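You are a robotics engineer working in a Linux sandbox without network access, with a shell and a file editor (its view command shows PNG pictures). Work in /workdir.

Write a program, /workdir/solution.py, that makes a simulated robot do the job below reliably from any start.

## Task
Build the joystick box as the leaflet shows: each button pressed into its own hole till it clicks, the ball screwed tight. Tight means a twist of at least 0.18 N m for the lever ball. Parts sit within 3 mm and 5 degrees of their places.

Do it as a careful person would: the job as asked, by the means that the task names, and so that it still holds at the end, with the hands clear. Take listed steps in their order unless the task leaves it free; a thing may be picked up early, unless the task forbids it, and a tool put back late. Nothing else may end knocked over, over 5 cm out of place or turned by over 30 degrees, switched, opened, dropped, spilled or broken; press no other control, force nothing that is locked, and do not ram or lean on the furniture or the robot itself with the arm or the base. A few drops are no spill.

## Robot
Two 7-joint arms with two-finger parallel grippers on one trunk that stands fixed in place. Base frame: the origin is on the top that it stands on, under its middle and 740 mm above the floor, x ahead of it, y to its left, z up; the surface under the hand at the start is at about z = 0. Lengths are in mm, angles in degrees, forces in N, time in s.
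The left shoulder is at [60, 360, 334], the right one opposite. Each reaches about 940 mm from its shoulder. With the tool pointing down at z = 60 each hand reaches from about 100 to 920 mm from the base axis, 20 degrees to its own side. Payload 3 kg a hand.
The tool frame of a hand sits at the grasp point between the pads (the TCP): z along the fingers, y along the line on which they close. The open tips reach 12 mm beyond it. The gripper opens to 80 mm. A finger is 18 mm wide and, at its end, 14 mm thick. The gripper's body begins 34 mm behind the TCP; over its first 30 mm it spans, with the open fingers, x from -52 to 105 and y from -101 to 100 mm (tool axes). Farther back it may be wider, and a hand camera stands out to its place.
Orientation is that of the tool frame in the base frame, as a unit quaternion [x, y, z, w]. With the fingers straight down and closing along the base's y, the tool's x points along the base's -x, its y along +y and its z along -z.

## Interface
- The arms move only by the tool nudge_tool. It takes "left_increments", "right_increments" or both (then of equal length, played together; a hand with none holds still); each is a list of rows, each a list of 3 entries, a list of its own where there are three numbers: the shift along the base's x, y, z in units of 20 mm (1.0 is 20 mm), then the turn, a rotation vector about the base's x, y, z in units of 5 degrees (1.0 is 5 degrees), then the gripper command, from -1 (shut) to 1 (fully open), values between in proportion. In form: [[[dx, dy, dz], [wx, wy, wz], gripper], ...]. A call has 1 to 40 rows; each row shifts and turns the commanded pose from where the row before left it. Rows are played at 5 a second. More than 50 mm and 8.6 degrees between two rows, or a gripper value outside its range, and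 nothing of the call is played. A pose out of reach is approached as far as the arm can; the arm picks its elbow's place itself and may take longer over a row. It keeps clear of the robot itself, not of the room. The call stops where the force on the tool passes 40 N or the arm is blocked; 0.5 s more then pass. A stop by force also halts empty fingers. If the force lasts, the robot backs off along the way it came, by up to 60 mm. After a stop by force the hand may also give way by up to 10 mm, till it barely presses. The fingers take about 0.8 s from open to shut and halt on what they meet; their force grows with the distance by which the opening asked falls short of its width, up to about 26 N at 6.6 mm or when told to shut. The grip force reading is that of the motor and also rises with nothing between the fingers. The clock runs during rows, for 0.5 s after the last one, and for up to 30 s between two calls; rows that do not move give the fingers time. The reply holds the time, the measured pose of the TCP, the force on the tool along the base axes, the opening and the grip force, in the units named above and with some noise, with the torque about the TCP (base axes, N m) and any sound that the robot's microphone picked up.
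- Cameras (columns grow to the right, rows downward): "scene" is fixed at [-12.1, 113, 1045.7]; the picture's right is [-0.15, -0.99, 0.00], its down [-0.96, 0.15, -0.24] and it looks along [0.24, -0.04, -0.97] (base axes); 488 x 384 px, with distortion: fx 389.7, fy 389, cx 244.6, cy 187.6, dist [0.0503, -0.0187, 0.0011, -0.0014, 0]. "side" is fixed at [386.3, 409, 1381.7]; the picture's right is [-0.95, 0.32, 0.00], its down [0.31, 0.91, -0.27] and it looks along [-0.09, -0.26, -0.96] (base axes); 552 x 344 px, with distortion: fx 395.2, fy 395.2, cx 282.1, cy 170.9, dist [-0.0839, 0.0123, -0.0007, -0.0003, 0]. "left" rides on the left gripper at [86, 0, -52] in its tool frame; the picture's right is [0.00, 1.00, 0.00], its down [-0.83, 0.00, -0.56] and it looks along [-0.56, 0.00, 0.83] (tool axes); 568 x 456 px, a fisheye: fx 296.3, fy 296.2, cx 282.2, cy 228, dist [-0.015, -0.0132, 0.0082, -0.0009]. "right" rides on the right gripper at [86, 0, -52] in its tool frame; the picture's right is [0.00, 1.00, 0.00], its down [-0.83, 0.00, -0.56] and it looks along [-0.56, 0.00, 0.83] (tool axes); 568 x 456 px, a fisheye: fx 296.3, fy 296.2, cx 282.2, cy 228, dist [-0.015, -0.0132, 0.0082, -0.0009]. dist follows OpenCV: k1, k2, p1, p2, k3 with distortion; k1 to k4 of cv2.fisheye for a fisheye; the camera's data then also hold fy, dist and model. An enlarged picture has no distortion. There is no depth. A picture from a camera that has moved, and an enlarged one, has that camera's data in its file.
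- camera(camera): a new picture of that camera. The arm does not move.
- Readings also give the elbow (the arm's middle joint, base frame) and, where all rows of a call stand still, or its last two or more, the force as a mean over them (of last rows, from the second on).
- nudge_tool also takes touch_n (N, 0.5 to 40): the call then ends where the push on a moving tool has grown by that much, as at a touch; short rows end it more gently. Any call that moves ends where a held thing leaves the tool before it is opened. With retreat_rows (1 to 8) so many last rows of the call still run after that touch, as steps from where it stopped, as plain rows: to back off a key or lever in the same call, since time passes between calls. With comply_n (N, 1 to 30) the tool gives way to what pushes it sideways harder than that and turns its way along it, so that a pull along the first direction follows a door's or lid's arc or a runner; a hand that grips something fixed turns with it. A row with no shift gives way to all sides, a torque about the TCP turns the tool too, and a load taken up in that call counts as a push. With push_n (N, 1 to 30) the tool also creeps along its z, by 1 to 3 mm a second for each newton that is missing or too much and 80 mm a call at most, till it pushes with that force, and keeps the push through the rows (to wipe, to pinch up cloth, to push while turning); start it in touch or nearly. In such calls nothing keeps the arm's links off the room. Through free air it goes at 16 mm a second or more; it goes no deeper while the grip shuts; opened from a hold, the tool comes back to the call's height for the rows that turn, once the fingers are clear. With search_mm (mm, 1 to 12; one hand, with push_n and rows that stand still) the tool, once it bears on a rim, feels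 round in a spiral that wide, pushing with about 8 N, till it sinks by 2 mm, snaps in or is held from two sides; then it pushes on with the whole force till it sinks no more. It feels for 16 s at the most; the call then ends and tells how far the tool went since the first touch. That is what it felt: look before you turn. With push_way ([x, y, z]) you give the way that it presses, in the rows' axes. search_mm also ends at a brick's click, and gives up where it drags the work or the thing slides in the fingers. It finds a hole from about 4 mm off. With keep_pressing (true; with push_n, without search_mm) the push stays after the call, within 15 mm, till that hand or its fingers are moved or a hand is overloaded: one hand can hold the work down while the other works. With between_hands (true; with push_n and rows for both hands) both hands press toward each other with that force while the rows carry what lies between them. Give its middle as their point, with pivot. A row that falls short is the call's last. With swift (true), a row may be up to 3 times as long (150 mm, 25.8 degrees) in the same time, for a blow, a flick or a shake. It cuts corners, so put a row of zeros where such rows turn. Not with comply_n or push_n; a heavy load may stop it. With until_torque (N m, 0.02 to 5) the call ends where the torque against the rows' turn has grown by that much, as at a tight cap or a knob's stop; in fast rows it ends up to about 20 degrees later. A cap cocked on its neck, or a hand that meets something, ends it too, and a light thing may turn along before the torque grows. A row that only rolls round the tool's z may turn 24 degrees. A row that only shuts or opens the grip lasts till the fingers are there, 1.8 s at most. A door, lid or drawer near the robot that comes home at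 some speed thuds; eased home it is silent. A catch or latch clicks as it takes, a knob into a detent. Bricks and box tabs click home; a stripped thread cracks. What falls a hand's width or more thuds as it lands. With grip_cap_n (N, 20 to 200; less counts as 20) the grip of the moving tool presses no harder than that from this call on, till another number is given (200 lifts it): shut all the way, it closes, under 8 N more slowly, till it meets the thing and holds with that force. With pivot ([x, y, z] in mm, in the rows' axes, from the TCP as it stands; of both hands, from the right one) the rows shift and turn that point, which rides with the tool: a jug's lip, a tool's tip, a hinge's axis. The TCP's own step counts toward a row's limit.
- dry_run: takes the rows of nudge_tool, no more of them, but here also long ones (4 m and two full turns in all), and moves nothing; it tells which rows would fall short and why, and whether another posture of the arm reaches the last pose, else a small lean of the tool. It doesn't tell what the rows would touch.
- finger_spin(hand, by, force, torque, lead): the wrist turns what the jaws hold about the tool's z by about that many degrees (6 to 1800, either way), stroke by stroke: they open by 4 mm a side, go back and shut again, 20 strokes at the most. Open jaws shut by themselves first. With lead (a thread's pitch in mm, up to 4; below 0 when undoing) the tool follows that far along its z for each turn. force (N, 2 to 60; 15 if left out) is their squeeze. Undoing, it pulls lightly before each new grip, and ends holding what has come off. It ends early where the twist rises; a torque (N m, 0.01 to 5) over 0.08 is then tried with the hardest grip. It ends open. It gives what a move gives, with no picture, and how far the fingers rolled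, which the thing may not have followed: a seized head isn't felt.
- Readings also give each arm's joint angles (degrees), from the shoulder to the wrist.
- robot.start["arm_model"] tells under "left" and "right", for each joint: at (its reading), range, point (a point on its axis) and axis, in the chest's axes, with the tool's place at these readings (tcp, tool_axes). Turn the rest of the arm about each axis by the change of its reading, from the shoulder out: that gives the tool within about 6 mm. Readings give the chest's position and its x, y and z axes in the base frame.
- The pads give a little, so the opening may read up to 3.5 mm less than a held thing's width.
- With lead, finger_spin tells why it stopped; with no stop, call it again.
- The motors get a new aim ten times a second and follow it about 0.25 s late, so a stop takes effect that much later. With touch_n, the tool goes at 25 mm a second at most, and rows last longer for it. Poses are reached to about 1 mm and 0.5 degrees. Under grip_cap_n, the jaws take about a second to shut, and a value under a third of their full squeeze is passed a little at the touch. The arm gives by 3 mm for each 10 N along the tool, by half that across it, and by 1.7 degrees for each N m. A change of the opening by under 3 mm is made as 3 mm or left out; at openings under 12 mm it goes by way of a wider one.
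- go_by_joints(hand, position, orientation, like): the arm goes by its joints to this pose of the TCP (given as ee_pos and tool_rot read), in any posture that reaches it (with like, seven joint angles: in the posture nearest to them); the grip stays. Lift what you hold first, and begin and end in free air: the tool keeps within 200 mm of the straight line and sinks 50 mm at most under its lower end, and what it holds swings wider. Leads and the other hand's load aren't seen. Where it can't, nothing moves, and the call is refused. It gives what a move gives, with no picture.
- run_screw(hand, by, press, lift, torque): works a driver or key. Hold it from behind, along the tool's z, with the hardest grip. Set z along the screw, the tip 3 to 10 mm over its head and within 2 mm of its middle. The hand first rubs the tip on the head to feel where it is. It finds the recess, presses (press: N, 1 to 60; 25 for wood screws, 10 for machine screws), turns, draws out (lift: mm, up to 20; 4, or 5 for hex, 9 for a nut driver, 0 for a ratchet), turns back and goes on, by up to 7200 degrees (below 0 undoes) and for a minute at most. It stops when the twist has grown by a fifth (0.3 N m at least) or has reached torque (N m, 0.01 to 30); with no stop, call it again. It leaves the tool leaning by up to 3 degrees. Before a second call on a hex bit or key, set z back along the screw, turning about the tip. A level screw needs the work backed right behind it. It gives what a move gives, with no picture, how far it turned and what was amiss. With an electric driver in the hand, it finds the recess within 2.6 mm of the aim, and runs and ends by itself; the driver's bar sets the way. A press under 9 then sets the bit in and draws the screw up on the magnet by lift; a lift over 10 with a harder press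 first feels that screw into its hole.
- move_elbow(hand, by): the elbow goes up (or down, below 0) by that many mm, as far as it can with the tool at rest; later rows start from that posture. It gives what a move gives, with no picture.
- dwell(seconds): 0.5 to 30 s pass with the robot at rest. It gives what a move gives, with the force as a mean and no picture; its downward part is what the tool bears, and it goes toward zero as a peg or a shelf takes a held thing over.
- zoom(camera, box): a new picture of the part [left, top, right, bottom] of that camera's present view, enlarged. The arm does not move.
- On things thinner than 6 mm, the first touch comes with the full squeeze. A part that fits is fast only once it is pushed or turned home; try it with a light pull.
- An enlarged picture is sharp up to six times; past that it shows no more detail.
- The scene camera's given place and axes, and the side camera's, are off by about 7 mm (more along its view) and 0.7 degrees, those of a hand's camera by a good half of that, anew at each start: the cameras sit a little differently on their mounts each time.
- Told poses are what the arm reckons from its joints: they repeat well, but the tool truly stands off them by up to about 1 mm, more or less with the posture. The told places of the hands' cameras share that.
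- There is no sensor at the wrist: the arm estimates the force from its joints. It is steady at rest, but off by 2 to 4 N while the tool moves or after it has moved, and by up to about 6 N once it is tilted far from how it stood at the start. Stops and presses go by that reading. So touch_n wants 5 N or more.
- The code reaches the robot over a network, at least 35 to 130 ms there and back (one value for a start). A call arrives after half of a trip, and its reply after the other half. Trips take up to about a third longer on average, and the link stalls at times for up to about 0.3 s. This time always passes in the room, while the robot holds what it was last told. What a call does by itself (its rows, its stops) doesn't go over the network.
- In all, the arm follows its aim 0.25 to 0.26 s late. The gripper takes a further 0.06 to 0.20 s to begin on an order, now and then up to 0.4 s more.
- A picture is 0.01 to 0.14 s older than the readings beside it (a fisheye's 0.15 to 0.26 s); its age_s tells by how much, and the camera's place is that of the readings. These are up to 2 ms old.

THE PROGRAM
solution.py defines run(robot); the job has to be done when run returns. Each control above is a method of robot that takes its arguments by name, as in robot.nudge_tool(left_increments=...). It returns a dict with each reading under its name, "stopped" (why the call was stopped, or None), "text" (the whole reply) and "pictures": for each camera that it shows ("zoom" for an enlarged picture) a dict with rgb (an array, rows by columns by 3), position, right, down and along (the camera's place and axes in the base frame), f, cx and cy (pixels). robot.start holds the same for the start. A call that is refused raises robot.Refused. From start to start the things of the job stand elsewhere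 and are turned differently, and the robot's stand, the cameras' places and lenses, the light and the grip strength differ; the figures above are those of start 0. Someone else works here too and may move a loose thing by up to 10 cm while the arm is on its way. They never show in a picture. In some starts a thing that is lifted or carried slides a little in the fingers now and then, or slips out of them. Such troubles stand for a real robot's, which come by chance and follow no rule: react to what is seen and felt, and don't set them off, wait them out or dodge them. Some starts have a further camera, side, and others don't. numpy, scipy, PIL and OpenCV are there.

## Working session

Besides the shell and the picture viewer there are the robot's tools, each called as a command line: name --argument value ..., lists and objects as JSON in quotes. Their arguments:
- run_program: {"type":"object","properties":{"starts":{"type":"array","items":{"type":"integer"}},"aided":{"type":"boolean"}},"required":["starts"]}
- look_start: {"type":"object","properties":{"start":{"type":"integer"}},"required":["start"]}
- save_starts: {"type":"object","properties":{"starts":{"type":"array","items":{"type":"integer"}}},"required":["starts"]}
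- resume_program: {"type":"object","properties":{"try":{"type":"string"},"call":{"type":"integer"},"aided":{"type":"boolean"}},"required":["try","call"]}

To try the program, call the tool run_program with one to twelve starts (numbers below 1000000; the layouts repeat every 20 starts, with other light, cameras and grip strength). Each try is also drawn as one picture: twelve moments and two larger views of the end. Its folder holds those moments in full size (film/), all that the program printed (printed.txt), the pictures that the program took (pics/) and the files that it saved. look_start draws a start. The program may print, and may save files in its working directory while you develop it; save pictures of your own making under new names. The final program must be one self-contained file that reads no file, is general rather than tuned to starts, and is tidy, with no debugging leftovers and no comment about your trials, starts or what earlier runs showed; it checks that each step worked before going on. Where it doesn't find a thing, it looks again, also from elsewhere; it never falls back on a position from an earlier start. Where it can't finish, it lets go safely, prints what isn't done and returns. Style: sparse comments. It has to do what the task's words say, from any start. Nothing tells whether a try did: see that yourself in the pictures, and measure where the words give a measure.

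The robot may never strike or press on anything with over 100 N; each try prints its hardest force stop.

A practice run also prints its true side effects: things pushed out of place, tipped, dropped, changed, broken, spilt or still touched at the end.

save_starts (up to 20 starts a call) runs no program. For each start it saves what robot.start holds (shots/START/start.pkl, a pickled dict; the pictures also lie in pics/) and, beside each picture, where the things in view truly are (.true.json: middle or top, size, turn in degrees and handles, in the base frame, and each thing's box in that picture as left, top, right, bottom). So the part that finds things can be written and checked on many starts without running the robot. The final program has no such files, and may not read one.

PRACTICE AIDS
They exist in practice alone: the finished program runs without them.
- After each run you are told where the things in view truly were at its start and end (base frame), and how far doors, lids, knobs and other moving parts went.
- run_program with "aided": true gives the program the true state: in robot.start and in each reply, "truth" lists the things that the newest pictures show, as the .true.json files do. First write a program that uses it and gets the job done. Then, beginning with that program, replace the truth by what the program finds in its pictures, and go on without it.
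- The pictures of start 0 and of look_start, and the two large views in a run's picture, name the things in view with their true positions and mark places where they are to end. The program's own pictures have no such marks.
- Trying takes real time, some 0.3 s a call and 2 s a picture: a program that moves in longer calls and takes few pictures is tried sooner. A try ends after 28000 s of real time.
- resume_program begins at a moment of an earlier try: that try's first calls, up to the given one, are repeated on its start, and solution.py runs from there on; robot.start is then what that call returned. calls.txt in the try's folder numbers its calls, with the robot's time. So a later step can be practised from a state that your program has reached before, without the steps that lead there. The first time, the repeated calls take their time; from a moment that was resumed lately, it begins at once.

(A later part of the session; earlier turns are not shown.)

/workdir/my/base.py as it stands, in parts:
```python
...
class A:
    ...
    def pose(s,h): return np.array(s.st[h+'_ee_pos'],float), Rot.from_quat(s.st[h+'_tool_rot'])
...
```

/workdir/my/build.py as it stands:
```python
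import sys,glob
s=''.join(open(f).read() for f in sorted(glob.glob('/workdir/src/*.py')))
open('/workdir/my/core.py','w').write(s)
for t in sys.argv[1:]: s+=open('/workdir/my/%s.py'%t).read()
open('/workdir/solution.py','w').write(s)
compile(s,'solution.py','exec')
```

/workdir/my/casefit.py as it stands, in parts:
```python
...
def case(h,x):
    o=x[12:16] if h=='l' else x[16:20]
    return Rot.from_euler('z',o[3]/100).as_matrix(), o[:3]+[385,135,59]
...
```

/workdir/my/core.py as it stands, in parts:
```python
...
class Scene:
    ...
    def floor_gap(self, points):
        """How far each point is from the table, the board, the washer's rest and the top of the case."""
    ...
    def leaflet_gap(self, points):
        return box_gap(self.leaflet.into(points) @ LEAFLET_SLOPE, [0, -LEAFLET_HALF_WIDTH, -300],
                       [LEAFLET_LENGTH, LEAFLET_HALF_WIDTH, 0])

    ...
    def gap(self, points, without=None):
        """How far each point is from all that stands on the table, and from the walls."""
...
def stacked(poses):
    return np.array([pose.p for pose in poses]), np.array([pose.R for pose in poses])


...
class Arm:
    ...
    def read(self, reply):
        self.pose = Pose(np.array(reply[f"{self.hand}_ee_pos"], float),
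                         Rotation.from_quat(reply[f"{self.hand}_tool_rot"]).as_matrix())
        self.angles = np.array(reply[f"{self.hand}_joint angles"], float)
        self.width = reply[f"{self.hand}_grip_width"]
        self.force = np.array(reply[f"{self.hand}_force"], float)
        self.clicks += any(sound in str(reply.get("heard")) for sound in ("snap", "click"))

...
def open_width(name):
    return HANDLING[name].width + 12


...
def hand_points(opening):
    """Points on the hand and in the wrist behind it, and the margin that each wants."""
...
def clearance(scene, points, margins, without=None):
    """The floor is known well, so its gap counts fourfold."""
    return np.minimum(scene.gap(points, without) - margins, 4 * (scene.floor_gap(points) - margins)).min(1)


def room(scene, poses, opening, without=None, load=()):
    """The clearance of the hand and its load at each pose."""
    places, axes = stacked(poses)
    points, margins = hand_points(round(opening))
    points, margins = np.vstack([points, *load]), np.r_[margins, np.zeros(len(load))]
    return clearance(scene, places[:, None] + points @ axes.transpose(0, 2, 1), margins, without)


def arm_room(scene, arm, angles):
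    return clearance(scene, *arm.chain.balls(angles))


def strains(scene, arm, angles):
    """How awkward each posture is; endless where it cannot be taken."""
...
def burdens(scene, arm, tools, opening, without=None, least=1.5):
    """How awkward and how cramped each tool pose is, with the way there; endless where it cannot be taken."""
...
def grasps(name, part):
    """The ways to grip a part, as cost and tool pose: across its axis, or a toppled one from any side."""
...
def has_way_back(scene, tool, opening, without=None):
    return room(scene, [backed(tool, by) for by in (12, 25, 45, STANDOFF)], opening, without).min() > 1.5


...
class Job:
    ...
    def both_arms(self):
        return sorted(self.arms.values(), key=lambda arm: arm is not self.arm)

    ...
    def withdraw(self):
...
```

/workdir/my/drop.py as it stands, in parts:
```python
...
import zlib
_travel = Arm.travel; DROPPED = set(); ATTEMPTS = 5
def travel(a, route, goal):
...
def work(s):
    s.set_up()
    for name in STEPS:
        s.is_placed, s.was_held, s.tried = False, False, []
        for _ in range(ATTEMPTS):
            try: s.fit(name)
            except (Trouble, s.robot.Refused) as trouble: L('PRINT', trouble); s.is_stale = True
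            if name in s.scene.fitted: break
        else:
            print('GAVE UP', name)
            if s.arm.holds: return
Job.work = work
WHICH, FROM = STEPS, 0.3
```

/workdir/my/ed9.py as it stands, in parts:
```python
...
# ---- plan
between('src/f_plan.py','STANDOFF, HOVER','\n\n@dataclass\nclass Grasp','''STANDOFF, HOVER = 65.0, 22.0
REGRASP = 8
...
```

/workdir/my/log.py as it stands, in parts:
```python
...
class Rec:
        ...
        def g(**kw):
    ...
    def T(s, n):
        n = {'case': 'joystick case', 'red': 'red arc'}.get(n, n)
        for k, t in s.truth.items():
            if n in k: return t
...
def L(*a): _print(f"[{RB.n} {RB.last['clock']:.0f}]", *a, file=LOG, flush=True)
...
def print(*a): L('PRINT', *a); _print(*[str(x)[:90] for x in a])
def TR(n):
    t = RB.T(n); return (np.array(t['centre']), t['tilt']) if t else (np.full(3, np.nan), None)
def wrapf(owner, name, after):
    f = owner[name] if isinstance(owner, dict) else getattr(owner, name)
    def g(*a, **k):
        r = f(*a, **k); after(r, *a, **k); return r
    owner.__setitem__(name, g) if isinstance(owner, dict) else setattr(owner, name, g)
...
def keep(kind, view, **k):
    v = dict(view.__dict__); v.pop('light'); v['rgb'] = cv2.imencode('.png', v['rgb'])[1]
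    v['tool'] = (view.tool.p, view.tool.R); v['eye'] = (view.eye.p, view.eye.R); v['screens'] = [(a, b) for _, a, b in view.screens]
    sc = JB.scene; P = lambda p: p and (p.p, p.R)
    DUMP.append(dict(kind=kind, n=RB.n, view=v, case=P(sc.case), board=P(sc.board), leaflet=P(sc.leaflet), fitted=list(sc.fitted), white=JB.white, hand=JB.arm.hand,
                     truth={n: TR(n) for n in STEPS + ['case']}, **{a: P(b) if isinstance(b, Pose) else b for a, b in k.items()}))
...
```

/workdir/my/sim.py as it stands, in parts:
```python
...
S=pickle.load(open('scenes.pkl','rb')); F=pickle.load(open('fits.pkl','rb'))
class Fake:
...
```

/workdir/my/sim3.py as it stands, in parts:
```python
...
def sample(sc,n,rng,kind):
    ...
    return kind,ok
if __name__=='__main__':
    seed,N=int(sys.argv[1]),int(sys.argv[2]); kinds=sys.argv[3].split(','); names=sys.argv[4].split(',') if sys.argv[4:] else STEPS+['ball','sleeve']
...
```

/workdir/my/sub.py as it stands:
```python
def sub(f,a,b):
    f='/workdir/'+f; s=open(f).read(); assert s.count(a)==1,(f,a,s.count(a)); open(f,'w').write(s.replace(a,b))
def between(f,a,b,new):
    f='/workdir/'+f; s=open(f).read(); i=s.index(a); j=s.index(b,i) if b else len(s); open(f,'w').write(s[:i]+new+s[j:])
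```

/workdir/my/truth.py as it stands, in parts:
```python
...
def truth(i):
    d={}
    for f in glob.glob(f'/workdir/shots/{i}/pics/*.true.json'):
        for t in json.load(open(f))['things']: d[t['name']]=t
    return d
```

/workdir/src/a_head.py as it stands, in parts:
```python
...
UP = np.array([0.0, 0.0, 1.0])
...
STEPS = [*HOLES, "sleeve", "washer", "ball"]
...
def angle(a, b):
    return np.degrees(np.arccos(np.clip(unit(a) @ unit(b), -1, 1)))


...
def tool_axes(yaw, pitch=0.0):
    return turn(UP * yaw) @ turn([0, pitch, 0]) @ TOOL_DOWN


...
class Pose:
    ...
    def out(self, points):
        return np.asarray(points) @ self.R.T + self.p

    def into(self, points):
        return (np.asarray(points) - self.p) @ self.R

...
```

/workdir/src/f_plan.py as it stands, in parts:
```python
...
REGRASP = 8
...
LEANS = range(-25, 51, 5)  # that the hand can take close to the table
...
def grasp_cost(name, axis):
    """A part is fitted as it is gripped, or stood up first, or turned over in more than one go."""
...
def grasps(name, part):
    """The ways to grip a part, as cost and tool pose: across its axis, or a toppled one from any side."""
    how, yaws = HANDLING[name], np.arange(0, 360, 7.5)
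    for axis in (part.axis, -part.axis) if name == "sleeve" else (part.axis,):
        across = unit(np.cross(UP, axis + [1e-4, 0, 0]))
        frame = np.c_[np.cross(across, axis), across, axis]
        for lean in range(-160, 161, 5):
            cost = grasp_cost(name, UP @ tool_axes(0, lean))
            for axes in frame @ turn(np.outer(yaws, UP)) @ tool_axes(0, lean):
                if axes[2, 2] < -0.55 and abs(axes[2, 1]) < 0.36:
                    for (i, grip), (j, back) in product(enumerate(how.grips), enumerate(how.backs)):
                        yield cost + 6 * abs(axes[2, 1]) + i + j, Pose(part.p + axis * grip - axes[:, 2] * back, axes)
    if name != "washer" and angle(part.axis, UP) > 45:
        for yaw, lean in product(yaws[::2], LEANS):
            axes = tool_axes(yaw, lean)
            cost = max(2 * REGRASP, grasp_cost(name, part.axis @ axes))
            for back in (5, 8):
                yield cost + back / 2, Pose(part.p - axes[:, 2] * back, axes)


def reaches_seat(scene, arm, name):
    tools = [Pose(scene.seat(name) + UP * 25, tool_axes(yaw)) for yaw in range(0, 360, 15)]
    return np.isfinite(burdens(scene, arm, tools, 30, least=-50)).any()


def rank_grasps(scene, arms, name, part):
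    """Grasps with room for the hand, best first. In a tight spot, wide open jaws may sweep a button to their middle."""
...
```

```bash
cd /workdir/my && cat > g1.py <<'EOF'
from sim3 import *
np.set_printoptions(precision=1)
for seed,kind in ((1002,'groove'),(1018,'groove'),(1030,'groove'),(1034,'groove'),(1005,'near')):
    names=STEPS+['ball','sleeve']; rng=np.random.default_rng(seed); i=int(rng.integers(20)); n=str(rng.choice(names))
    rb=Fake(i); sc=copy.deepcopy(S[i]); truth={r[1]:r[2] for r in F if r[0]==i}
    k=STEPS.index(n); sc.fitted=STEPS[:k]; sc.loose={m:truth[m] for m in STEPS[k+1:]}; T=sample(sc,n,rng,kind); sc.loose[n]=T
    G=list(grasps(n,T)); tools=[t for _,t in G]; op=open_width(n); gaps=np.concatenate([room(sc,tools[a:a+200],op,n) for a in range(0,len(tools),200)])
    print(seed,n,T.p,'leaflet',sc.leaflet.p,len(G),'best gaps',np.sort(gaps)[-5:],(gaps>1.5).sum())
    j=Job(rb)
    for a in np.argsort(-gaps)[:3]:
        t=tools[a]; P,m=hand_points(round(op)); W=t.out(P); g=np.minimum(sc.gap(W,n)-m,4*(sc.floor_gap(W)-m)); b=g.argmin()
        print('   tail',-t.axis,'y',t.R[:,1],'bind',P[b],W[b],f'{sc.leaflet_gap(W[b]):.1f} {sc.floor_gap(W[b]):.1f}',[round(float(burdens(sc,arm,[t],op,n,least=-9)[0]),1) for arm in j.arms.values()],has_way_back(sc,t,op,n))
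EOF
OMP_NUM_THREADS=1 python3 g1.py
```

```text
1002 green [543.2 182.4  20.3] leaflet [553.1  11.7  -0.4] 988 best gaps [-8.9 -8.4 -8.3 -8.  -5.6] 0
   tail [-0. -0.  1.] y [0. 1. 0.] bind [-52.  20. -43.] [595.2 202.4  71.3] -2.6 71.3 [11.6, 13.2] False
   tail [-0. -0.  1.] y [0.5 0.9 0. ] bind [-52.  20. -43.] [598.3 173.7  71.3] -5.0 71.3 [12.8, 15.8] False
   tail [-0. -0.  1.] y [-0.3  1.   0. ] bind [-52. -20. -43.] [598.6 176.5  71.3] -5.3 71.3 [13.8, 14.7] False
1018 orange [495.4 173.3  22.1] leaflet [502.5  49.5   0.2] 988 best gaps [-2.1 -1.8 -0.4  0.2  0.6] 0
   tail [-0.4  0.1  0.9] y [0.3 1.  0. ] bind [-9. 37. 12.] [514.5 206.5  22.3] 0.6 22.3 [9.8, 10.8] True
   tail [-0.3  0.1  0.9] y [0.3 1.  0. ] bind [-9. 37. 12.] [514.4 206.5  21.5] 0.2 21.5 [7.8, 10.3] False
   tail [-0.2  0.1  1. ] y [0.3 1.  0. ] bind [ 68. -16. -34.] [417.3 177.7  45.1] 96.2 2.9 [8.3, 10.3] False
1030 yellow [535.3  68.6  20.9] leaflet [542.   94.6  -0.2] 988 best gaps [-11.9 -10.4  -9.2  -9.2  -8.9] 0
   tail [-0. -0.  1.] y [-0.3  1.   0. ] bind [-52. -20. -43.] [590.7  62.7  71.9] -5.9 71.9 [14.5, 14.0] False
   tail [-0. -0.  1.] y [0.3 1.  0. ] bind [ 92.7  -5.3 -34. ] [444.4  87.4  62.9] 116.2 3.8 [inf, inf] False
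   tail [-0. -0.  1.] y [0. 1. 0.] bind [ 92.7  16.  -34. ] [442.6  84.6  62.9] 117.7 3.8 [inf, inf] False
1034 sleeve [ 549.1 -132.     7.3] leaflet [553.1  11.7  -0.4] 3528 best gaps [-4.5 -4.5 -3.7 -1.5 -0.7] 0
   tail [-0.3 -0.   1. ] y [0. 1. 0.] bind [-9. 27. 12.] [ 558.8 -105.     5.8] -0.7 5.8 [9.7, 8.9] True
   tail [-0.2 -0.   1. ] y [0. 1. 0.] bind [-52.  20. -43.] [ 591.4 -112.    66.6] 1.5 66.6 [10.1, 9.3] True
   tail [-0.3 -0.   0.9] y [0. 1. 0.] bind [105. -16. -34.] [ 436.1 -148.    10.9] 119.4 2.1 [12.1, 11.0] True
1005 purple [ 149.9 -312.8   15. ] leaflet [550.8  85.   -0.3] 1104 best gaps [-16.8 -16.7 -16.7 -15.7 -15.4] 0
   tail [0.4 0.2 0.9] y [ 0.5 -0.9 -0. ] bind [-52.   -6.7 -43. ] [ 123.3 -320.4   88.5] 478.2 88.5 [inf, inf] False
   tail [0.4 0.2 0.9] y [ 0.4 -0.9 -0. ] bind [-52.    6.7 -43. ] [ 127.6 -329.2   88.5] 478.0 88.5 [inf, inf] False
   tail [0.3 0.4 0.9] y [ 0.9 -0.5 -0. ] bind [-52. -20. -43.] [ 122.  -321.    90.6] 480.0 90.6 [inf, inf] False
```

```bash
cd /workdir/my && cat > ed10.py <<'EOF'
from sub import *
between('src/f_plan.py','''    if name != "washer" and angle(part.axis, UP) > 45:''','\n\ndef reaches_seat','''    for yaw, lean in product(yaws, LEANS if name != "washer" else ()):
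        axes = tool_axes(yaw, lean)
        cost = max(2 * REGRASP, grasp_cost(name, part.axis @ axes))
        by_the_ends = name != "ball" and abs(part.axis @ axes[:, 1]) > 0.95
        for off, back in product((0, 6, -6, 11), (5, 8, 12)) if by_the_ends else product((0, 6, -6), (5, 8)):
            yield cost + abs(off) / 2 + back / 2, Pose(part.p + axes @ [off, 0, -back], axes)
''')
sub('src/f_plan.py','across its axis, or a toppled one from any side','across its axis, or just anyhow to move it')
EOF
python3 ed10.py; python3 build.py log; cat > g2.py <<'EOF'
from sim3 import *
np.set_printoptions(precision=0)
def one(arg):
    seed,kind=arg
    names=STEPS+['ball','sleeve']; rng=np.random.default_rng(seed); i=int(rng.integers(20)); n=str(rng.choice(names))
    if kind=='groove' and n=='washer': n='ball'
    rb=Fake(i); sc=copy.deepcopy(S[i]); truth={r[1]:r[2] for r in F if r[0]==i}
    k=STEPS.index(n); sc.fitted=STEPS[:k]; sc.loose={m:truth[m] for m in STEPS[k+1:]}; T=sample(sc,n,rng,kind); sc.loose[n]=T
    if T is None: return
    j=Job(rb); t0=time.time(); R=rank_grasps(sc,j.both_arms(),n,T); R=[g for g in R[:80] if has_way_back(sc,g.tool,g.opening,n)]; dt=time.time()-t0
    if not R:
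        tools=[t for _,t in grasps(n,T)]; op=open_width(n); gaps=np.concatenate([room(sc,tools[a:a+200],op,n) for a in range(0,len(tools),200)])
        t=tools[gaps.argmax()]; P,m=hand_points(round(op)); W=t.out(P); g=np.minimum(sc.gap(W,n)-m,4*(sc.floor_gap(W)-m)); b=g.argmin()
        print(seed,kind,f'L{i}',n,T.p,'case',sc.case.into(T.p)[:2],f't{angle(T.axis,UP):.0f} best {gaps.max():.1f} bind',P[b],f'{dt:.0f}s',flush=True)
    return kind,bool(R)
if __name__=='__main__':
    seed,N=int(sys.argv[1]),int(sys.argv[2]); kinds=sys.argv[3].split(',')
    with Pool(2) as p: print(collections.Counter(p.map(one,[(seed+k,kinds[k%len(kinds)]) for k in range(N)],1)))
EOF
time OMP_NUM_THREADS=1 timeout 570 python3 g2.py 1000 40 groove
```

```text
1013 groove L2 ball [538. 107.  18.] case [154.  20.] t33 best -4.9 bind [-52.  20. -43.] 10s
1012 groove L14 yellow [483.  95.  25.] case [148.   9.] t83 best -0.2 bind [-52.  20. -43.] 33s
1017 groove L19 ball [537.  63.  20.] case [153. -23.] t68 best -1.4 bind [-52. -20. -43.] 9s
1020 groove L17 orange [491.  67.  16.] case [156.  32.] t83 best -1.6 bind [ 80.   5. -34.] 34s
1021 groove L3 green [545. 115.  19.] case [160.  30.] t83 best -0.4 bind [-52. -20. -43.] 35s
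1028 groove L11 ball [540.  96.  18.] case [155. -40.] t149 best -4.1 bind [-52. -20. -43.] 10s
1029 groove L11 ball [541.  30.  17.] case [ 155. -106.] t41 best -4.9 bind [-52. -20. -43.] 10s
1033 groove L11 ball [542.  51.  17.] case [157. -85.] t90 best -5.9 bind [-52. -20. -43.] 9s
1039 groove L10 ball [484. 151.  22.] case [149.  66.] t137 best -0.8 bind [-52.  20. -43.] 9s
Counter({('groove', True): 31, ('groove', False): 9})
real	8m18.340s
user	15m40.427s
sys	0m32.985s
```

```bash
cd /workdir/my && cat > ed11.py <<'EOF'
from sub import *
F='src/f_plan.py'
sub(F,'''        for off, back in product((0, 6, -6, 11), (5, 8, 12)) if by_the_ends else product((0, 6, -6), (5, 8)):
            yield cost + abs(off) / 2 + back / 2,''','''        for off, back in product((0, 7, -7, 12) if by_the_ends else (0, 7, -7), (5, 9, 14)):
            yield cost + abs(off) / 2 + back ** 2 / 16,''')
between(F,'def room(','\n\ndef arm_room','''def room(scene, poses, opening, without=None, load=()):
    """The clearance of the hand and its load at each pose. Plain collisions are only judged roughly."""
    places, axes = stacked(poses)
    points, margins = hand_points(round(opening))
    points, margins = np.vstack([points, *load]), np.r_[margins, np.zeros(len(load))]
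    gaps = np.zeros(len(poses))
    for every in (37, 7, 1):
        near = gaps > -8
        if near.any():
            placed = places[near, None] + points[::every] @ axes[near].transpose(0, 2, 1)
            gaps[near] = clearance(scene, placed, margins[::every], without)
    return gaps
''')
EOF
python3 ed11.py; python3 build.py log; python3 -c "
from core import *
print(len(hand_points(46)[0]))"; time OMP_NUM_THREADS=1 timeout 570 python3 g2.py 1000 40 groove
```

```text
479
1013 groove L2 ball [538. 107.  18.] case [154.  20.] t33 best -1.5 bind [-52.  20. -43.] 2s
1020 groove L17 orange [491.  67.  16.] case [156.  32.] t83 best 0.4 bind [ 80.   5. -34.] 5s
Counter({('groove', True): 38, ('groove', False): 2})
real	1m34.724s
user	3m5.817s
sys	0m0.737s
```

```bash
cd /workdir/my && time OMP_NUM_THREADS=1 timeout 570 python3 sim3.py 2000 72 free,near,groove,case
```

```text
FAIL 2002 groove L16 ball [542. 176.  23.] [165.  43.] t143 b131 3s **the ball part cannot be reached **the ball part cannot be reached
FAIL 2021 near L15 washer [167. 376.   1.] [-207.  292.] t0 b0 1s **the washer part cannot be reached **the washer part cannot be reached
FAIL 2037 near L16 ball [161. 335.  17.] [-217.  200.] t86 b105 3s **the ball part cannot be reached **the ball part cannot be reached
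FAIL 2038 groove L19 sleeve [542.  75.   7.] [168. -10.] t90 b85 3s **the sleeve part cannot be reached **the sleeve part cannot be reached
ok   2048 free L18 ball [ 591. -242.   17.] [ 216. -376.] t170 b57 27s l147 !!r arm-4 mg55 [ 506. -215.  599.] >t98 l95 >t45 l0
FAIL 2050 groove L7 ball [535. 141.  24.] [161.  57.] t168 b88 3s **the ball part cannot be reached **the ball part cannot be reached
FAIL 2053 near L0 washer [278. 138.  10.] [-97.   4.] t0 b0 1s **the washer part cannot be reached **the washer part cannot be reached
FAIL 2057 near L13 sleeve [159. 365.   7.] [-215.  380.] t90 b75 3s **the sleeve part cannot be reached **the sleeve part cannot be reached
ok   2062 groove L18 ball [541. 284.  17.] [166. 150.] t81 b-5 16s l-96 !!r arm-4 mg55 [ 506. -215.  599.] >t72 l-30 >t0 l0
FAIL 2065 near L3 washer [492.  38.  10.] [117. -47.] t0 b0 1s **the washer part cannot be reached **the washer part cannot be reached
FAIL 2066 groove L18 teal [543. 137.  13.] [168.   3.] t83 b91 7s **the teal part cannot be reached **the teal part cannot be reached
real	9m30.016s
user	0m0.349s
sys	0m0.047s
```

```bash
cd /workdir/my && cat > ed12.py <<'EOF'
from sub import *
F='src/f_plan.py'
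sub(F,'''    for yaw, lean in product(yaws, LEANS if name != "washer" else ()):
        axes = tool_axes(yaw, lean)
        cost = max(2 * REGRASP, grasp_cost(name, part.axis @ axes))
''','''    for yaw, lean in product(yaws, LEANS):
        axes = tool_axes(yaw, lean)
        cost = max(2 * REGRASP, grasp_cost(name, part.axis @ axes))
        if name == "washer":
            lowest_corner = axes @ [-9 * np.sign(lean), 0, 12]
            yield cost + abs(lean) / 3, Pose(part.p - lowest_corner * [0.8, 0.8, 1] - UP / 2, axes)
            continue
''')
sub('my/drop.py',"WHICH, FROM = STEPS, 0.3","WHICH, FROM = ['purple','yellow','white','sleeve','washer','ball'], 0.15")
sub('my/drop.py',"ATTEMPTS = 5","ATTEMPTS = 9")
sub('my/drop.py',"if s.arm.holds: return","if s.arm.holds: s.withdraw()")
EOF
python3 ed12.py; cat >> log.py <<'EOF'
wrapf(G, 'find_ball_axis', lambda r, v, m, screens=(): screens and keep('hole', v, name='ball', near=m))
wrapf(Job, 'find_hole', lambda r, j: L('HOLE', j.arm.held.axis * 10, f'tilt {angle((j.arm.pose @ j.arm.held).axis, UP):.0f}', TR('ball')[1]))
EOF
python3 build.py log drop; sed -i 's/DROP|PRINT/DROP|HOLE|PICKED|PRINT/; s/POSTURE|//; s/|dry |/|/; s/N=45/N=70/' rep.py; cat > rep.py <<'EOF'
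import sys,re,glob
N=60
for d in sorted(sum((glob.glob(f'/workdir/runs/{a}*') for a in sys.argv[1:]),[])):
    out=[]
    for l in open(d+'/log.txt').read().splitlines():
        n=l[1:].split()[0]; b=l.split('] ',1)[1].strip()
        if m:=re.match(r'PICKED (\w+) (\w)\w+ w (\S+) lean (\S+)',b): out.append(f'{m[1]}:{m[2]}{m[4]}')
        elif b.startswith('SET DOWN'): out.append('>')
        elif m:=re.match(r'DROPPED AT (.*)',b): out.append('\n  DROP'+re.sub(r'[\s.]+',' ',m[1]))
        elif b.startswith('PRINT') and 'dropped' not in b: out.append(f'<{n} {b[6:70]}>')
        elif re.match(r'HOLE|ELBOW|END',b): out.append(f'({n} '+re.sub(r'\s+',' ',b)[:70]+')')
        elif 'search_mm' in b: out.append('S')
        elif 'no route' in b: out.append('nr')
    s=' '.join(out); s=re.sub(r'(nr ){2,}',lambda m:f'nr*{len(m[0])//3} ',s); s=re.sub(r'(<\d+ ([^>]*)> )(<\d+ \2> )+',lambda m:m[1]+f'x{m[0].count("<")} ',s)
    print('==',d.split('/')[-1],s[:2500])
EOF
```

```text
(no output)
```

run_program --starts '[402,403,406,408,415,419]' --aided true

```text
start 402: the program ran to its end; ended at 2107 s after 1720 calls; force stops 0; side effects: none; picture: runs/029_start402/film.png
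truly, at the start (base frame, mm): shaft sleeve middle [492.0, 142.0, 25.0], turned -13.0 degrees; dust washer middle [325.0, 311.0, 22.0], turned 90.0 degrees; large red arcade button middle [138.0, -215.0, 15.0], turned 88.0 degrees; large yellow arcade button middle [484.0, -222.0, 24.0], turned 144.0 degrees; large green arcade button middle [183.0, 151.0, 15.0], turned -155.0 degrees; large blue arcade button middle [383.0, -243.0, 24.0], turned -16.0 degrees; large white arcade button middle [229.0, -127.0, 24.0], turned 19.0 degrees; large orange arcade button middle [331.0, -392.0, 15.0], turned -38.0 degrees; small teal arcade button middle [349.0, -100.0, 24.0], turned -21.0 degrees; small purple arcade button middle [508.0, -119.0, 24.0], turned -158.0 degrees; lever ball middle [370.0, 455.0, 26.0], turned 135.0 degrees; joystick box leaflet middle [647.0, 78.0, 133.0], turned -90.0 degrees; peg rest middle [325.0, 345.0, 17.0], turned -90.0 degrees; joystick case middle [385.0, 85.0, 55.0], turned -90.0 degrees; grey project board middle [375.0, 85.0, 5.0], turned -90.0 degrees
truly, at the end (base frame, mm): shaft sleeve middle [374.0, 173.0, 75.0], turned -68.0 degrees; dust washer middle [374.0, 173.0, 60.0], turned 177.0 degrees; large red arcade button middle [390.0, 82.0, 54.0], turned 78.0 degrees; large yellow arcade button middle [402.0, 40.0, 54.0], turned 153.0 degrees; large green arcade button middle [398.0, -2.0, 54.0], turned 173.0 degrees; large blue arcade button middle [346.0, 82.0, 54.0], turned -27.0 degrees; large white arcade button middle [358.0, 40.0, 54.0], turned 106.0 degrees; large orange arcade button middle [354.0, -2.0, 54.0], turned -87.0 degrees; small teal arcade button middle [444.0, 130.0, 54.0], turned -19.0 degrees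; small purple arcade button middle [444.0, 90.0, 54.0], turned -79.0 degrees; lever ball middle [523.0, 733.0, 15.0], turned -38.0 degrees
GAVE UP ball

start 403: the program did not end by itself; ended at 538 s after 455 calls; force stops 0; side effects: none; picture: runs/029_start403/film.png
truly, at the start (base frame, mm): shaft sleeve middle [505.0, 216.0, 25.0], turned 128.0 degrees; dust washer middle [325.0, 311.0, 22.0], turned 90.0 degrees; large red arcade button middle [198.0, -265.0, 15.0], turned -46.0 degrees; large yellow arcade button middle [402.0, -281.0, 24.0], turned 164.0 degrees; large green arcade button middle [176.0, -37.0, 15.0], turned -112.0 degrees; large blue arcade button middle [331.0, -175.0, 24.0], turned 1.0 degrees; large white arcade button middle [116.0, -164.0, 15.0], turned 163.0 degrees; large orange arcade button middle [332.0, -339.0, 15.0], turned 44.0 degrees; small teal arcade button middle [492.0, -244.0, 24.0], turned -8.0 degrees; small purple arcade button middle [520.0, -6.0, 24.0], turned -116.0 degrees; lever ball middle [383.0, 389.0, 26.0], turned -13.0 degrees; joystick box leaflet middle [650.0, 85.0, 133.0], turned -90.0 degrees; joystick case middle [385.0, 85.0, 55.0], turned -90.0 degrees; peg rest middle [325.0, 345.0, 17.0], turned -90.0 degrees; grey project board middle [375.0, 85.0, 5.0], turned -90.0 degrees
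truly, at the end (base frame, mm): shaft sleeve middle [505.0, 216.0, 25.0], turned 128.0 degrees; dust washer middle [325.0, 311.0, 22.0], turned 90.0 degrees; large red arcade button middle [198.0, -265.0, 15.0], turned -46.0 degrees; large yellow arcade button middle [402.0, -281.0, 24.0], turned 164.0 degrees; large green arcade button middle [176.0, -37.0, 15.0], turned -112.0 degrees; large blue arcade button middle [331.0, -175.0, 24.0], turned 1.0 degrees; large white arcade button middle [116.0, -164.0, 15.0], turned 163.0 degrees; large orange arcade button middle [332.0, -339.0, 15.0], turned 44.0 degrees; small teal arcade button middle [443.0, 130.0, 54.0], turned 6.0 degrees; small purple arcade button middle [541.0, 129.0, 13.0], turned -80.0 degrees; lever ball middle [383.0, 389.0, 26.0], turned -13.0 degrees; grey project board middle [375.0, 85.0, 5.0], turned -90.0 degrees; joystick case middle [385.0, 86.0, 55.0], turned -90.0 degrees
GAVE UP purple

start 406: the program ran to its end; ended at 1807 s after 1564 calls; force stops 0; side effects: none; picture: runs/029_start406/film.png
truly, at the start (base frame, mm): shaft sleeve middle [519.0, 55.0, 25.0], turned 80.0 degrees; dust washer middle [325.0, 211.0, 22.0], turned 90.0 degrees; large red arcade button middle [248.0, -399.0, 24.0], turned -180.0 degrees; large yellow arcade button middle [365.0, -403.0, 24.0], turned -41.0 degrees; large green arcade button middle [155.0, -122.0, 15.0], turned 83.0 degrees; large blue arcade button middle [336.0, -265.0, 24.0], turned -119.0 degrees; large white arcade button middle [108.0, -232.0, 15.0], turned 30.0 degrees; large orange arcade button middle [480.0, -339.0, 24.0], turned 81.0 degrees; small teal arcade button middle [518.0, -269.0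, 24.0], turned 78.0 degrees; small purple arcade button middle [512.0, -79.0, 24.0], turned -70.0 degrees; lever ball middle [424.0, 333.0, 26.0], turned -70.0 degrees; joystick box leaflet middle [656.0, -27.0, 133.0], turned -90.0 degrees; joystick case middle [385.0, -15.0, 55.0], turned -90.0 degrees; grey project board middle [375.0, -15.0, 5.0], turned -90.0 degrees; peg rest middle [325.0, 245.0, 17.0], turned -90.0 degrees
truly, at the end (base frame, mm): shaft sleeve middle [374.0, 73.0, 75.0], turned 56.0 degrees; dust washer middle [374.0, 73.0, 60.0], turned -114.0 degrees; large red arcade button middle [390.0, -19.0, 54.0], turned 171.0 degrees; large yellow arcade button middle [402.0, -61.0, 54.0], turned 8.0 degrees; large green arcade button middle [398.0, -103.0, 54.0], turned 128.0 degrees; large blue arcade button middle [346.0, -19.0, 54.0], turned -160.0 degrees; large white arcade button middle [358.0, -61.0, 54.0], turned 24.0 degrees; large orange arcade button middle [354.0, -103.0, 54.0], turned 76.0 degrees; small teal arcade button middle [444.0, 29.0, 54.0], turned 98.0 degrees; small purple arcade button middle [444.0, -11.0, 54.0], turned 24.0 degrees; lever ball middle [719.0, 308.0, 17.0], turned -178.0 degrees
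GAVE UP ball

start 408: the program ran to its end; ended at 1731 s after 1336 calls; force stops 0; side effects: none; picture: runs/029_start408/film.png
truly, at the start (base frame, mm): shaft sleeve middle [474.0, 269.0, 25.0], turned 5.0 degrees; dust washer middle [325.0, 311.0, 22.0], turned 90.0 degrees; large red arcade button middle [264.0, -302.0, 24.0], turned -85.0 degrees; large yellow arcade button middle [439.0, -148.0, 24.0], turned -93.0 degrees; large green arcade button middle [238.0, -65.0, 24.0], turned 73.0 degrees; large blue arcade button middle [386.0, -162.0, 24.0], turned -116.0 degrees; large white arcade button middle [90.0, -137.0, 15.0], turned 2.0 degrees; large orange arcade button middle [494.0, -222.0, 24.0], turned 34.0 degrees; small teal arcade button middle [452.0, -290.0, 24.0], turned 120.0 degrees; small purple arcade button middle [519.0, 76.0, 24.0], turned -109.0 degrees; lever ball middle [397.0, 304.0, 26.0], turned -163.0 degrees; joystick box leaflet middle [650.0, 85.0, 133.0], turned -90.0 degrees; joystick case middle [385.0, 85.0, 55.0], turned -90.0 degrees
truly, at the end (base frame, mm): shaft sleeve middle [374.0, 173.0, 75.0], turned -125.0 degrees; dust washer middle [373.0, 173.0, 60.0], turned 105.0 degrees; large red arcade button middle [390.0, 81.0, 54.0], turned -94.0 degrees; large yellow arcade button middle [402.0, 39.0, 54.0], turned -169.0 degrees; large green arcade button middle [398.0, -3.0, 54.0], turned 78.0 degrees; large blue arcade button middle [346.0, 81.0, 54.0], turned -163.0 degrees; large white arcade button middle [358.0, 39.0, 54.0], turned 78.0 degrees; large orange arcade button middle [354.0, -3.0, 54.0], turned 13.0 degrees; small teal arcade button middle [444.0, 129.0, 54.0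], turned 142.0 degrees; small purple arcade button middle [444.0, 89.0, 54.0], turned -140.0 degrees; lever ball middle [373.0, 173.0, 107.0], turned -32.0 degrees

start 415: the program ran to its end; ended at 2070 s after 1643 calls; force stops 0; side effects: none; picture: runs/029_start415/film.png
truly, at the start (base frame, mm): shaft sleeve middle [541.0, 241.0, 13.0], turned -80.0 degrees; dust washer middle [325.0, 311.0, 22.0], turned 90.0 degrees; large red arcade button middle [233.0, -240.0, 24.0], turned -39.0 degrees; large yellow arcade button middle [507.0, -251.0, 24.0], turned -35.0 degrees; large green arcade button middle [190.0, -89.0, 15.0], turned -117.0 degrees; large blue arcade button middle [400.0, -255.0, 24.0], turned 159.0 degrees; large white arcade button middle [141.0, -188.0, 15.0], turned -3.0 degrees; large orange arcade button middle [293.0, -330.0, 19.0], turned 73.0 degrees; small teal arcade button middle [461.0, -176.0, 24.0], turned 110.0 degrees; small purple arcade button middle [428.0, -106.0, 24.0], turned -97.0 degrees; lever ball middle [274.0, 458.0, 26.0], turned 116.0 degrees; joystick box leaflet middle [650.0, 85.0, 133.0], turned -90.0 degrees; peg rest middle [325.0, 345.0, 17.0], turned -90.0 degrees; joystick case middle [385.0, 85.0, 55.0], turned -90.0 degrees; grey project board middle [375.0, 85.0, 5.0], turned -90.0 degrees
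truly, at the end (base frame, mm): shaft sleeve middle [374.0, 174.0, 75.0], turned 113.0 degrees; dust washer middle [374.0, 173.0, 60.0], turned 99.0 degrees; large red arcade button middle [390.0, 81.0, 54.0], turned -42.0 degrees; large yellow arcade button middle [403.0, 39.0, 54.0], turned -31.0 degrees; large green arcade button middle [399.0, -3.0, 54.0], turned -99.0 degrees; large blue arcade button middle [346.0, 81.0, 54.0], turned 118.0 degrees; large white arcade button middle [359.0, 39.0, 54.0], turned 62.0 degrees; large orange arcade button middle [355.0, -3.0, 54.0], turned 37.0 degrees; small teal arcade button middle [444.0, 129.0, 54.0], turned 111.0 degrees; small purple arcade button middle [444.0, 89.0, 54.0], turned -92.0 degrees; lever ball middle [419.0, 583.0, 17.0], turned 148.0 degrees
GAVE UP ball

start 419: the program did not end by itself; ended at 1216 s after 1163 calls; force stops 0; side effects: as ball is still touched; picture: runs/029_start419/film.png
truly, at the start (base frame, mm): shaft sleeve middle [421.0, 279.0, 25.0], turned -79.0 degrees; dust washer middle [325.0, 311.0, 22.0], turned 90.0 degrees; large red arcade button middle [107.0, -192.0, 15.0], turned -111.0 degrees; large yellow arcade button middle [336.0, -125.0, 24.0], turned -179.0 degrees; large green arcade button middle [252.0, -80.0, 24.0], turned 90.0 degrees; large blue arcade button middle [442.0, -302.0, 24.0], turned -128.0 degrees; large white arcade button middle [291.0, -265.0, 24.0], turned -141.0 degrees; large orange arcade button middle [500.0, -183.0, 24.0], turned -88.0 degrees; small teal arcade button middle [400.0, -207.0, 24.0], turned 45.0 degrees; small purple arcade button middle [435.0, -125.0, 24.0], turned 90.0 degrees;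 lever ball middle [269.0, 445.0, 26.0], turned -97.0 degrees; joystick box leaflet middle [645.0, 73.0, 133.0], turned -92.0 degrees; joystick case middle [385.0, 85.0, 55.0], turned -90.0 degrees; peg rest middle [325.0, 345.0, 17.0], turned -90.0 degrees; grey project board middle [375.0, 85.0, 5.0], turned -90.0 degrees
truly, at the end (base frame, mm): shaft sleeve middle [374.0, 173.0, 75.0], turned -82.0 degrees; dust washer middle [348.0, 271.0, 10.0], turned 94.0 degrees; large red arcade button middle [390.0, 81.0, 54.0], turned -80.0 degrees; large yellow arcade button middle [402.0, 39.0, 54.0], turned 179.0 degrees; large green arcade button middle [398.0, -3.0, 54.0], turned 92.0 degrees; large blue arcade button middle [346.0, 81.0, 54.0], turned -150.0 degrees; large white arcade button middle [358.0, 39.0, 54.0], turned -62.0 degrees; large orange arcade button middle [354.0, -3.0, 54.0], turned -125.0 degrees; small teal arcade button middle [444.0, 129.0, 54.0], turned 47.0 degrees; small purple arcade button middle [444.0, 89.0, 54.0], turned 87.0 degrees; lever ball middle [426.0, 61.0, 280.0], turned -131.0 degrees; joystick case middle [386.0, 85.0, 55.0], turned -90.0 degrees; grey project board middle [375.0, 85.0, 5.0], turned -90.0 degrees; joystick box leaflet middle [645.0, 73.0, 133.0], turned -92.0 degrees; peg rest middle [325.0, 345.0, 17.0], turned -90.0 degrees
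GAVE UP washer
```

```bash
cd /workdir/my; python3 rep.py 029; for s in 403 419; do echo "--- $s"; ls ../runs/029_start$s; tail -5 ../runs/029_start$s/printed.txt | cut -c1-300; tail -4 ../runs/029_start$s/log.txt | cut -c1-200; tail -3 ../runs/029_start$s/calls.txt | cut -c1-200; done
```

```text
== 029_start402 teal:r0 purple:r-0 
  DROP[501 -63 24 ] 0 purple:r-0 <289 the red part slipped out of the fingers> red:l-5 yellow:r0 
  DROP[468 -98 24 ] 0 yellow:r-0 green:r-0 <482 the green part slipped out of the fingers> green:r0 blue:r5 white:l0 
  DROP[359 40 71 ] 62 white:l62 > white:l60 > white:l0 orange:l-5 sleeve:l10 
  DROP[448 169 65 ] 90 sleeve:l80 > sleeve:l75 > sleeve:l75 washer:r5 
  DROP[358 292 12 ] 173 washer:r-0 S <1129 the washer part slipped out of the fingers> washer:r-0 ball:l-0 
  DROP[398 253 26 ] 0 ball:l-15 (1302 HOLE [ 0. 10. 0.] tilt 105 23) > ball:l90 (1371 HOLE [ 0. 10. 0.] tilt 105 15) > ball:l115 (1435 HOLE [ 0. 10. 0.] tilt 105 27) > ball:l-80 (1499 HOLE [ 0. 10. 0.] tilt 105 73) > <1532 the ball part slipped out of the fingers> <1586 the ball part was not found> x3 <1704 GAVE UP ball> (1720 END 10 cpu 349)
== 029_start403 teal:r-0 purple:r0 
  DROP[539 68 16 ] 108 <218 the purple part was not gripped> x2 purple:r85 <305 the purple part slipped out of the fingers> <343 the purple part was not gripped> <360 the purple part cannot be reached> x4 <411 GAVE UP purple>
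== 029_start406 teal:r0 purple:r-0 
  DROP[484 -50 24 ] 0 purple:r5 <305 the red part was not gripped> red:l-5 yellow:r10 
  DROP[ 433 -227 24 ] 0 yellow:r0 green:l-0 blue:l0 white:l-20 
  DROP[ 262 -106 25 ] 83 white:l85 > white:l-40 > white:l-0 orange:r0 sleeve:l0 
  DROP[451 56 75 ] 0 sleeve:l0 washer:r-0 
  DROP[360 27 60 ] 180 washer:r0 ball:l0 
  DROP[431 284 26 ] 0 ball:l-0 (1125 HOLE [ 0. 10. 0.] tilt 105 15) <1137 the ball part slipped out of the fingers> ball:l-127 (1210 HOLE [ 0. 10. 0.] tilt 105 145) > ball:l90 (1259 HOLE [5.6 4.8 6.7] tilt 143 143) > ball:l90 (1310 HOLE [10. 0. 0.] tilt 105 101) > ball:l0 (1375 HOLE [ 0. 10. 0.] tilt 105 21) > ball:l-75 (1434 HOLE [ 0. 10. 0.] tilt 105 19) > ball:l120 (1479 HOLE [ 4.8 0. -8.8] tilt 44 45) <1486 the ball part slipped out of the fingers> <1551 the ball part was not found> <1551 GAVE UP ball> (1564 END 10 cpu 270)
== 029_start408 teal:r0 purple:r0 
  DROP[496 82 24 ] 0 purple:l15 red:l-5 yellow:l0 
  DROP[439 2 75 ] 83 yellow:l50 > yellow:l-0 green:l0 blue:l-0 white:l-10 
  DROP[351 -4 70 ] 111 white:l111 > white:l-30 > white:l0 orange:r0 sleeve:l-0 
  DROP[426 329 16 ] 90 sleeve:l65 > sleeve:l80 > sleeve:l75 > sleeve:l75 washer:r5 
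  DROP[371 198 60 ] 0 washer:r-0 S ball:l0 
  DROP[397 252 26 ] 0 ball:l-10 (1166 HOLE [ 0. 10. 0.] tilt 105 20) > ball:l90 (1231 HOLE [ 0. 10. 0.] tilt 105 15) > ball:l120 (1280 HOLE [ 5.1 -0. -8.6] tilt 46 45) > ball:l-0 (1336 END 11 cpu 281)
== 029_start415 teal:r0 purple:r-0 
  DROP[446 -11 74 ] 0 purple:r-0 red:l0 <343 the yellow part is no longer where it was seen> yellow:r0 
  DROP[ 478 -148 24 ] 0 yellow:r-0 green:l-0 blue:l0 white:l0 
  DROP[272 3 25 ] 83 white:l-77 > white:l-35 > white:l-0 orange:l-20 sleeve:l-75 
  DROP[555 350 7 ] 90 sleeve:l70 > sleeve:l70 washer:r0 
  DROP[368 223 60 ] 0 washer:r-0 ball:l50 
  DROP[359 482 26 ] 0 ball:l-0 (1192 HOLE [ 0. 10. 0.] tilt 105 15) > ball:l90 (1259 HOLE [ 0. 10. 0.] tilt 105 15) > ball:l-70 (1320 HOLE [ 0. 10. 0.] tilt 105 23) > ball:l115 (1376 HOLE [ 0. 10. 0.] tilt 105 27) > ball:l90 (1441 HOLE [ 0. 10. 0.] tilt 105 44) > ball:l90 (1502 HOLE [ 0. 10. 0.] tilt 105 45) > ball:l-85 (1563 HOLE [ 0. 10. 0.] tilt 105 48) > ball:l-95 (1620 HOLE [ 7.4 2.8 -6.1] tilt 67 68) > <1641 GAVE UP ball> (1643 END 10 cpu 391)
== 029_start419 teal:r-0 <114 the teal part slipped out of the fingers> teal:r0 purple:r0 
  DROP[449 -73 24 ] 0 purple:r-1 red:l-5 yellow:l0 
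  DROP[361 -79 24 ] 0 yellow:l-0 green:l0 blue:r-0 white:l-0 
  DROP[ 338 -179 24 ] 0 white:l-0 orange:l-0 sleeve:l0 
  DROP[408 246 25 ] 0 sleeve:l0 washer:r5 
  DROP[348 271 10 ] 0 <876 the washer part cannot be reached> x8 <925 GAVE UP washer> ball:l45 
  DROP[339 456 26 ] 58 ball:l15 (1018 HOLE [ 0. 10. 0.] tilt 105 52) > ball:l90 (1054 HOLE [-7.2 -4.2 -5.6] tilt 56 58) > ball:l-0 (1113 HOLE [ 0. 10. 0.] tilt 105 6) > ball:l-70
--- 403
calls.txt
film
film.png
log.txt
pics
printed.txt
solution.py
states.pkl
GAVE UP purple
[427 501]   examine orange  [ 333.1 -339.9   15. ] tilt 0 sup 0.80 err [ 1.1 -0.9 -0. ] 0
[428 501]   examine white  [ 117.1 -164.4   15. ] tilt 0 sup 0.72 err [ 1.1 -0.4 -0. ] 0
[428 501]   examine washer  [ 114.9 -166.     1. ] tilt 0 sup 0.30 err [-210.1 -477.   -21. ] 0
[428 501] SURVEY missing []
453 536.1 s nudge_tool
454 536.5 s dry_run
455 538.0 s nudge_tool
--- 419
calls.txt
film
film.png
log.txt
pics
printed.txt
solution.py
states.pkl
GAVE UP washer
[1143 1185]   examine ball like [472.6 537.3  15.7] tilt 90 sup 0.84 err [-0.4  0.3 -1.3] 0
[1145 1189]      nudge_tool {'touch_n': 10} [472.7, 537.4, 15.9] F [0.9, 1.5, 1.6] w 47.1 None  []
[1145 1189]     settled [0.1 0.1 0.2] aim [0. 0. 0.] rot [-0.1 -0.2  0.2]
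[1148 1194] PICKED ball left w 33.4 lean -70 q [-27.   14.2  -0.5 143.9  45.8  28.7  50.7]
1161 1210.4 s dry_run
1162 1212.2 s nudge_tool
1163 1215.7 s zoom
```

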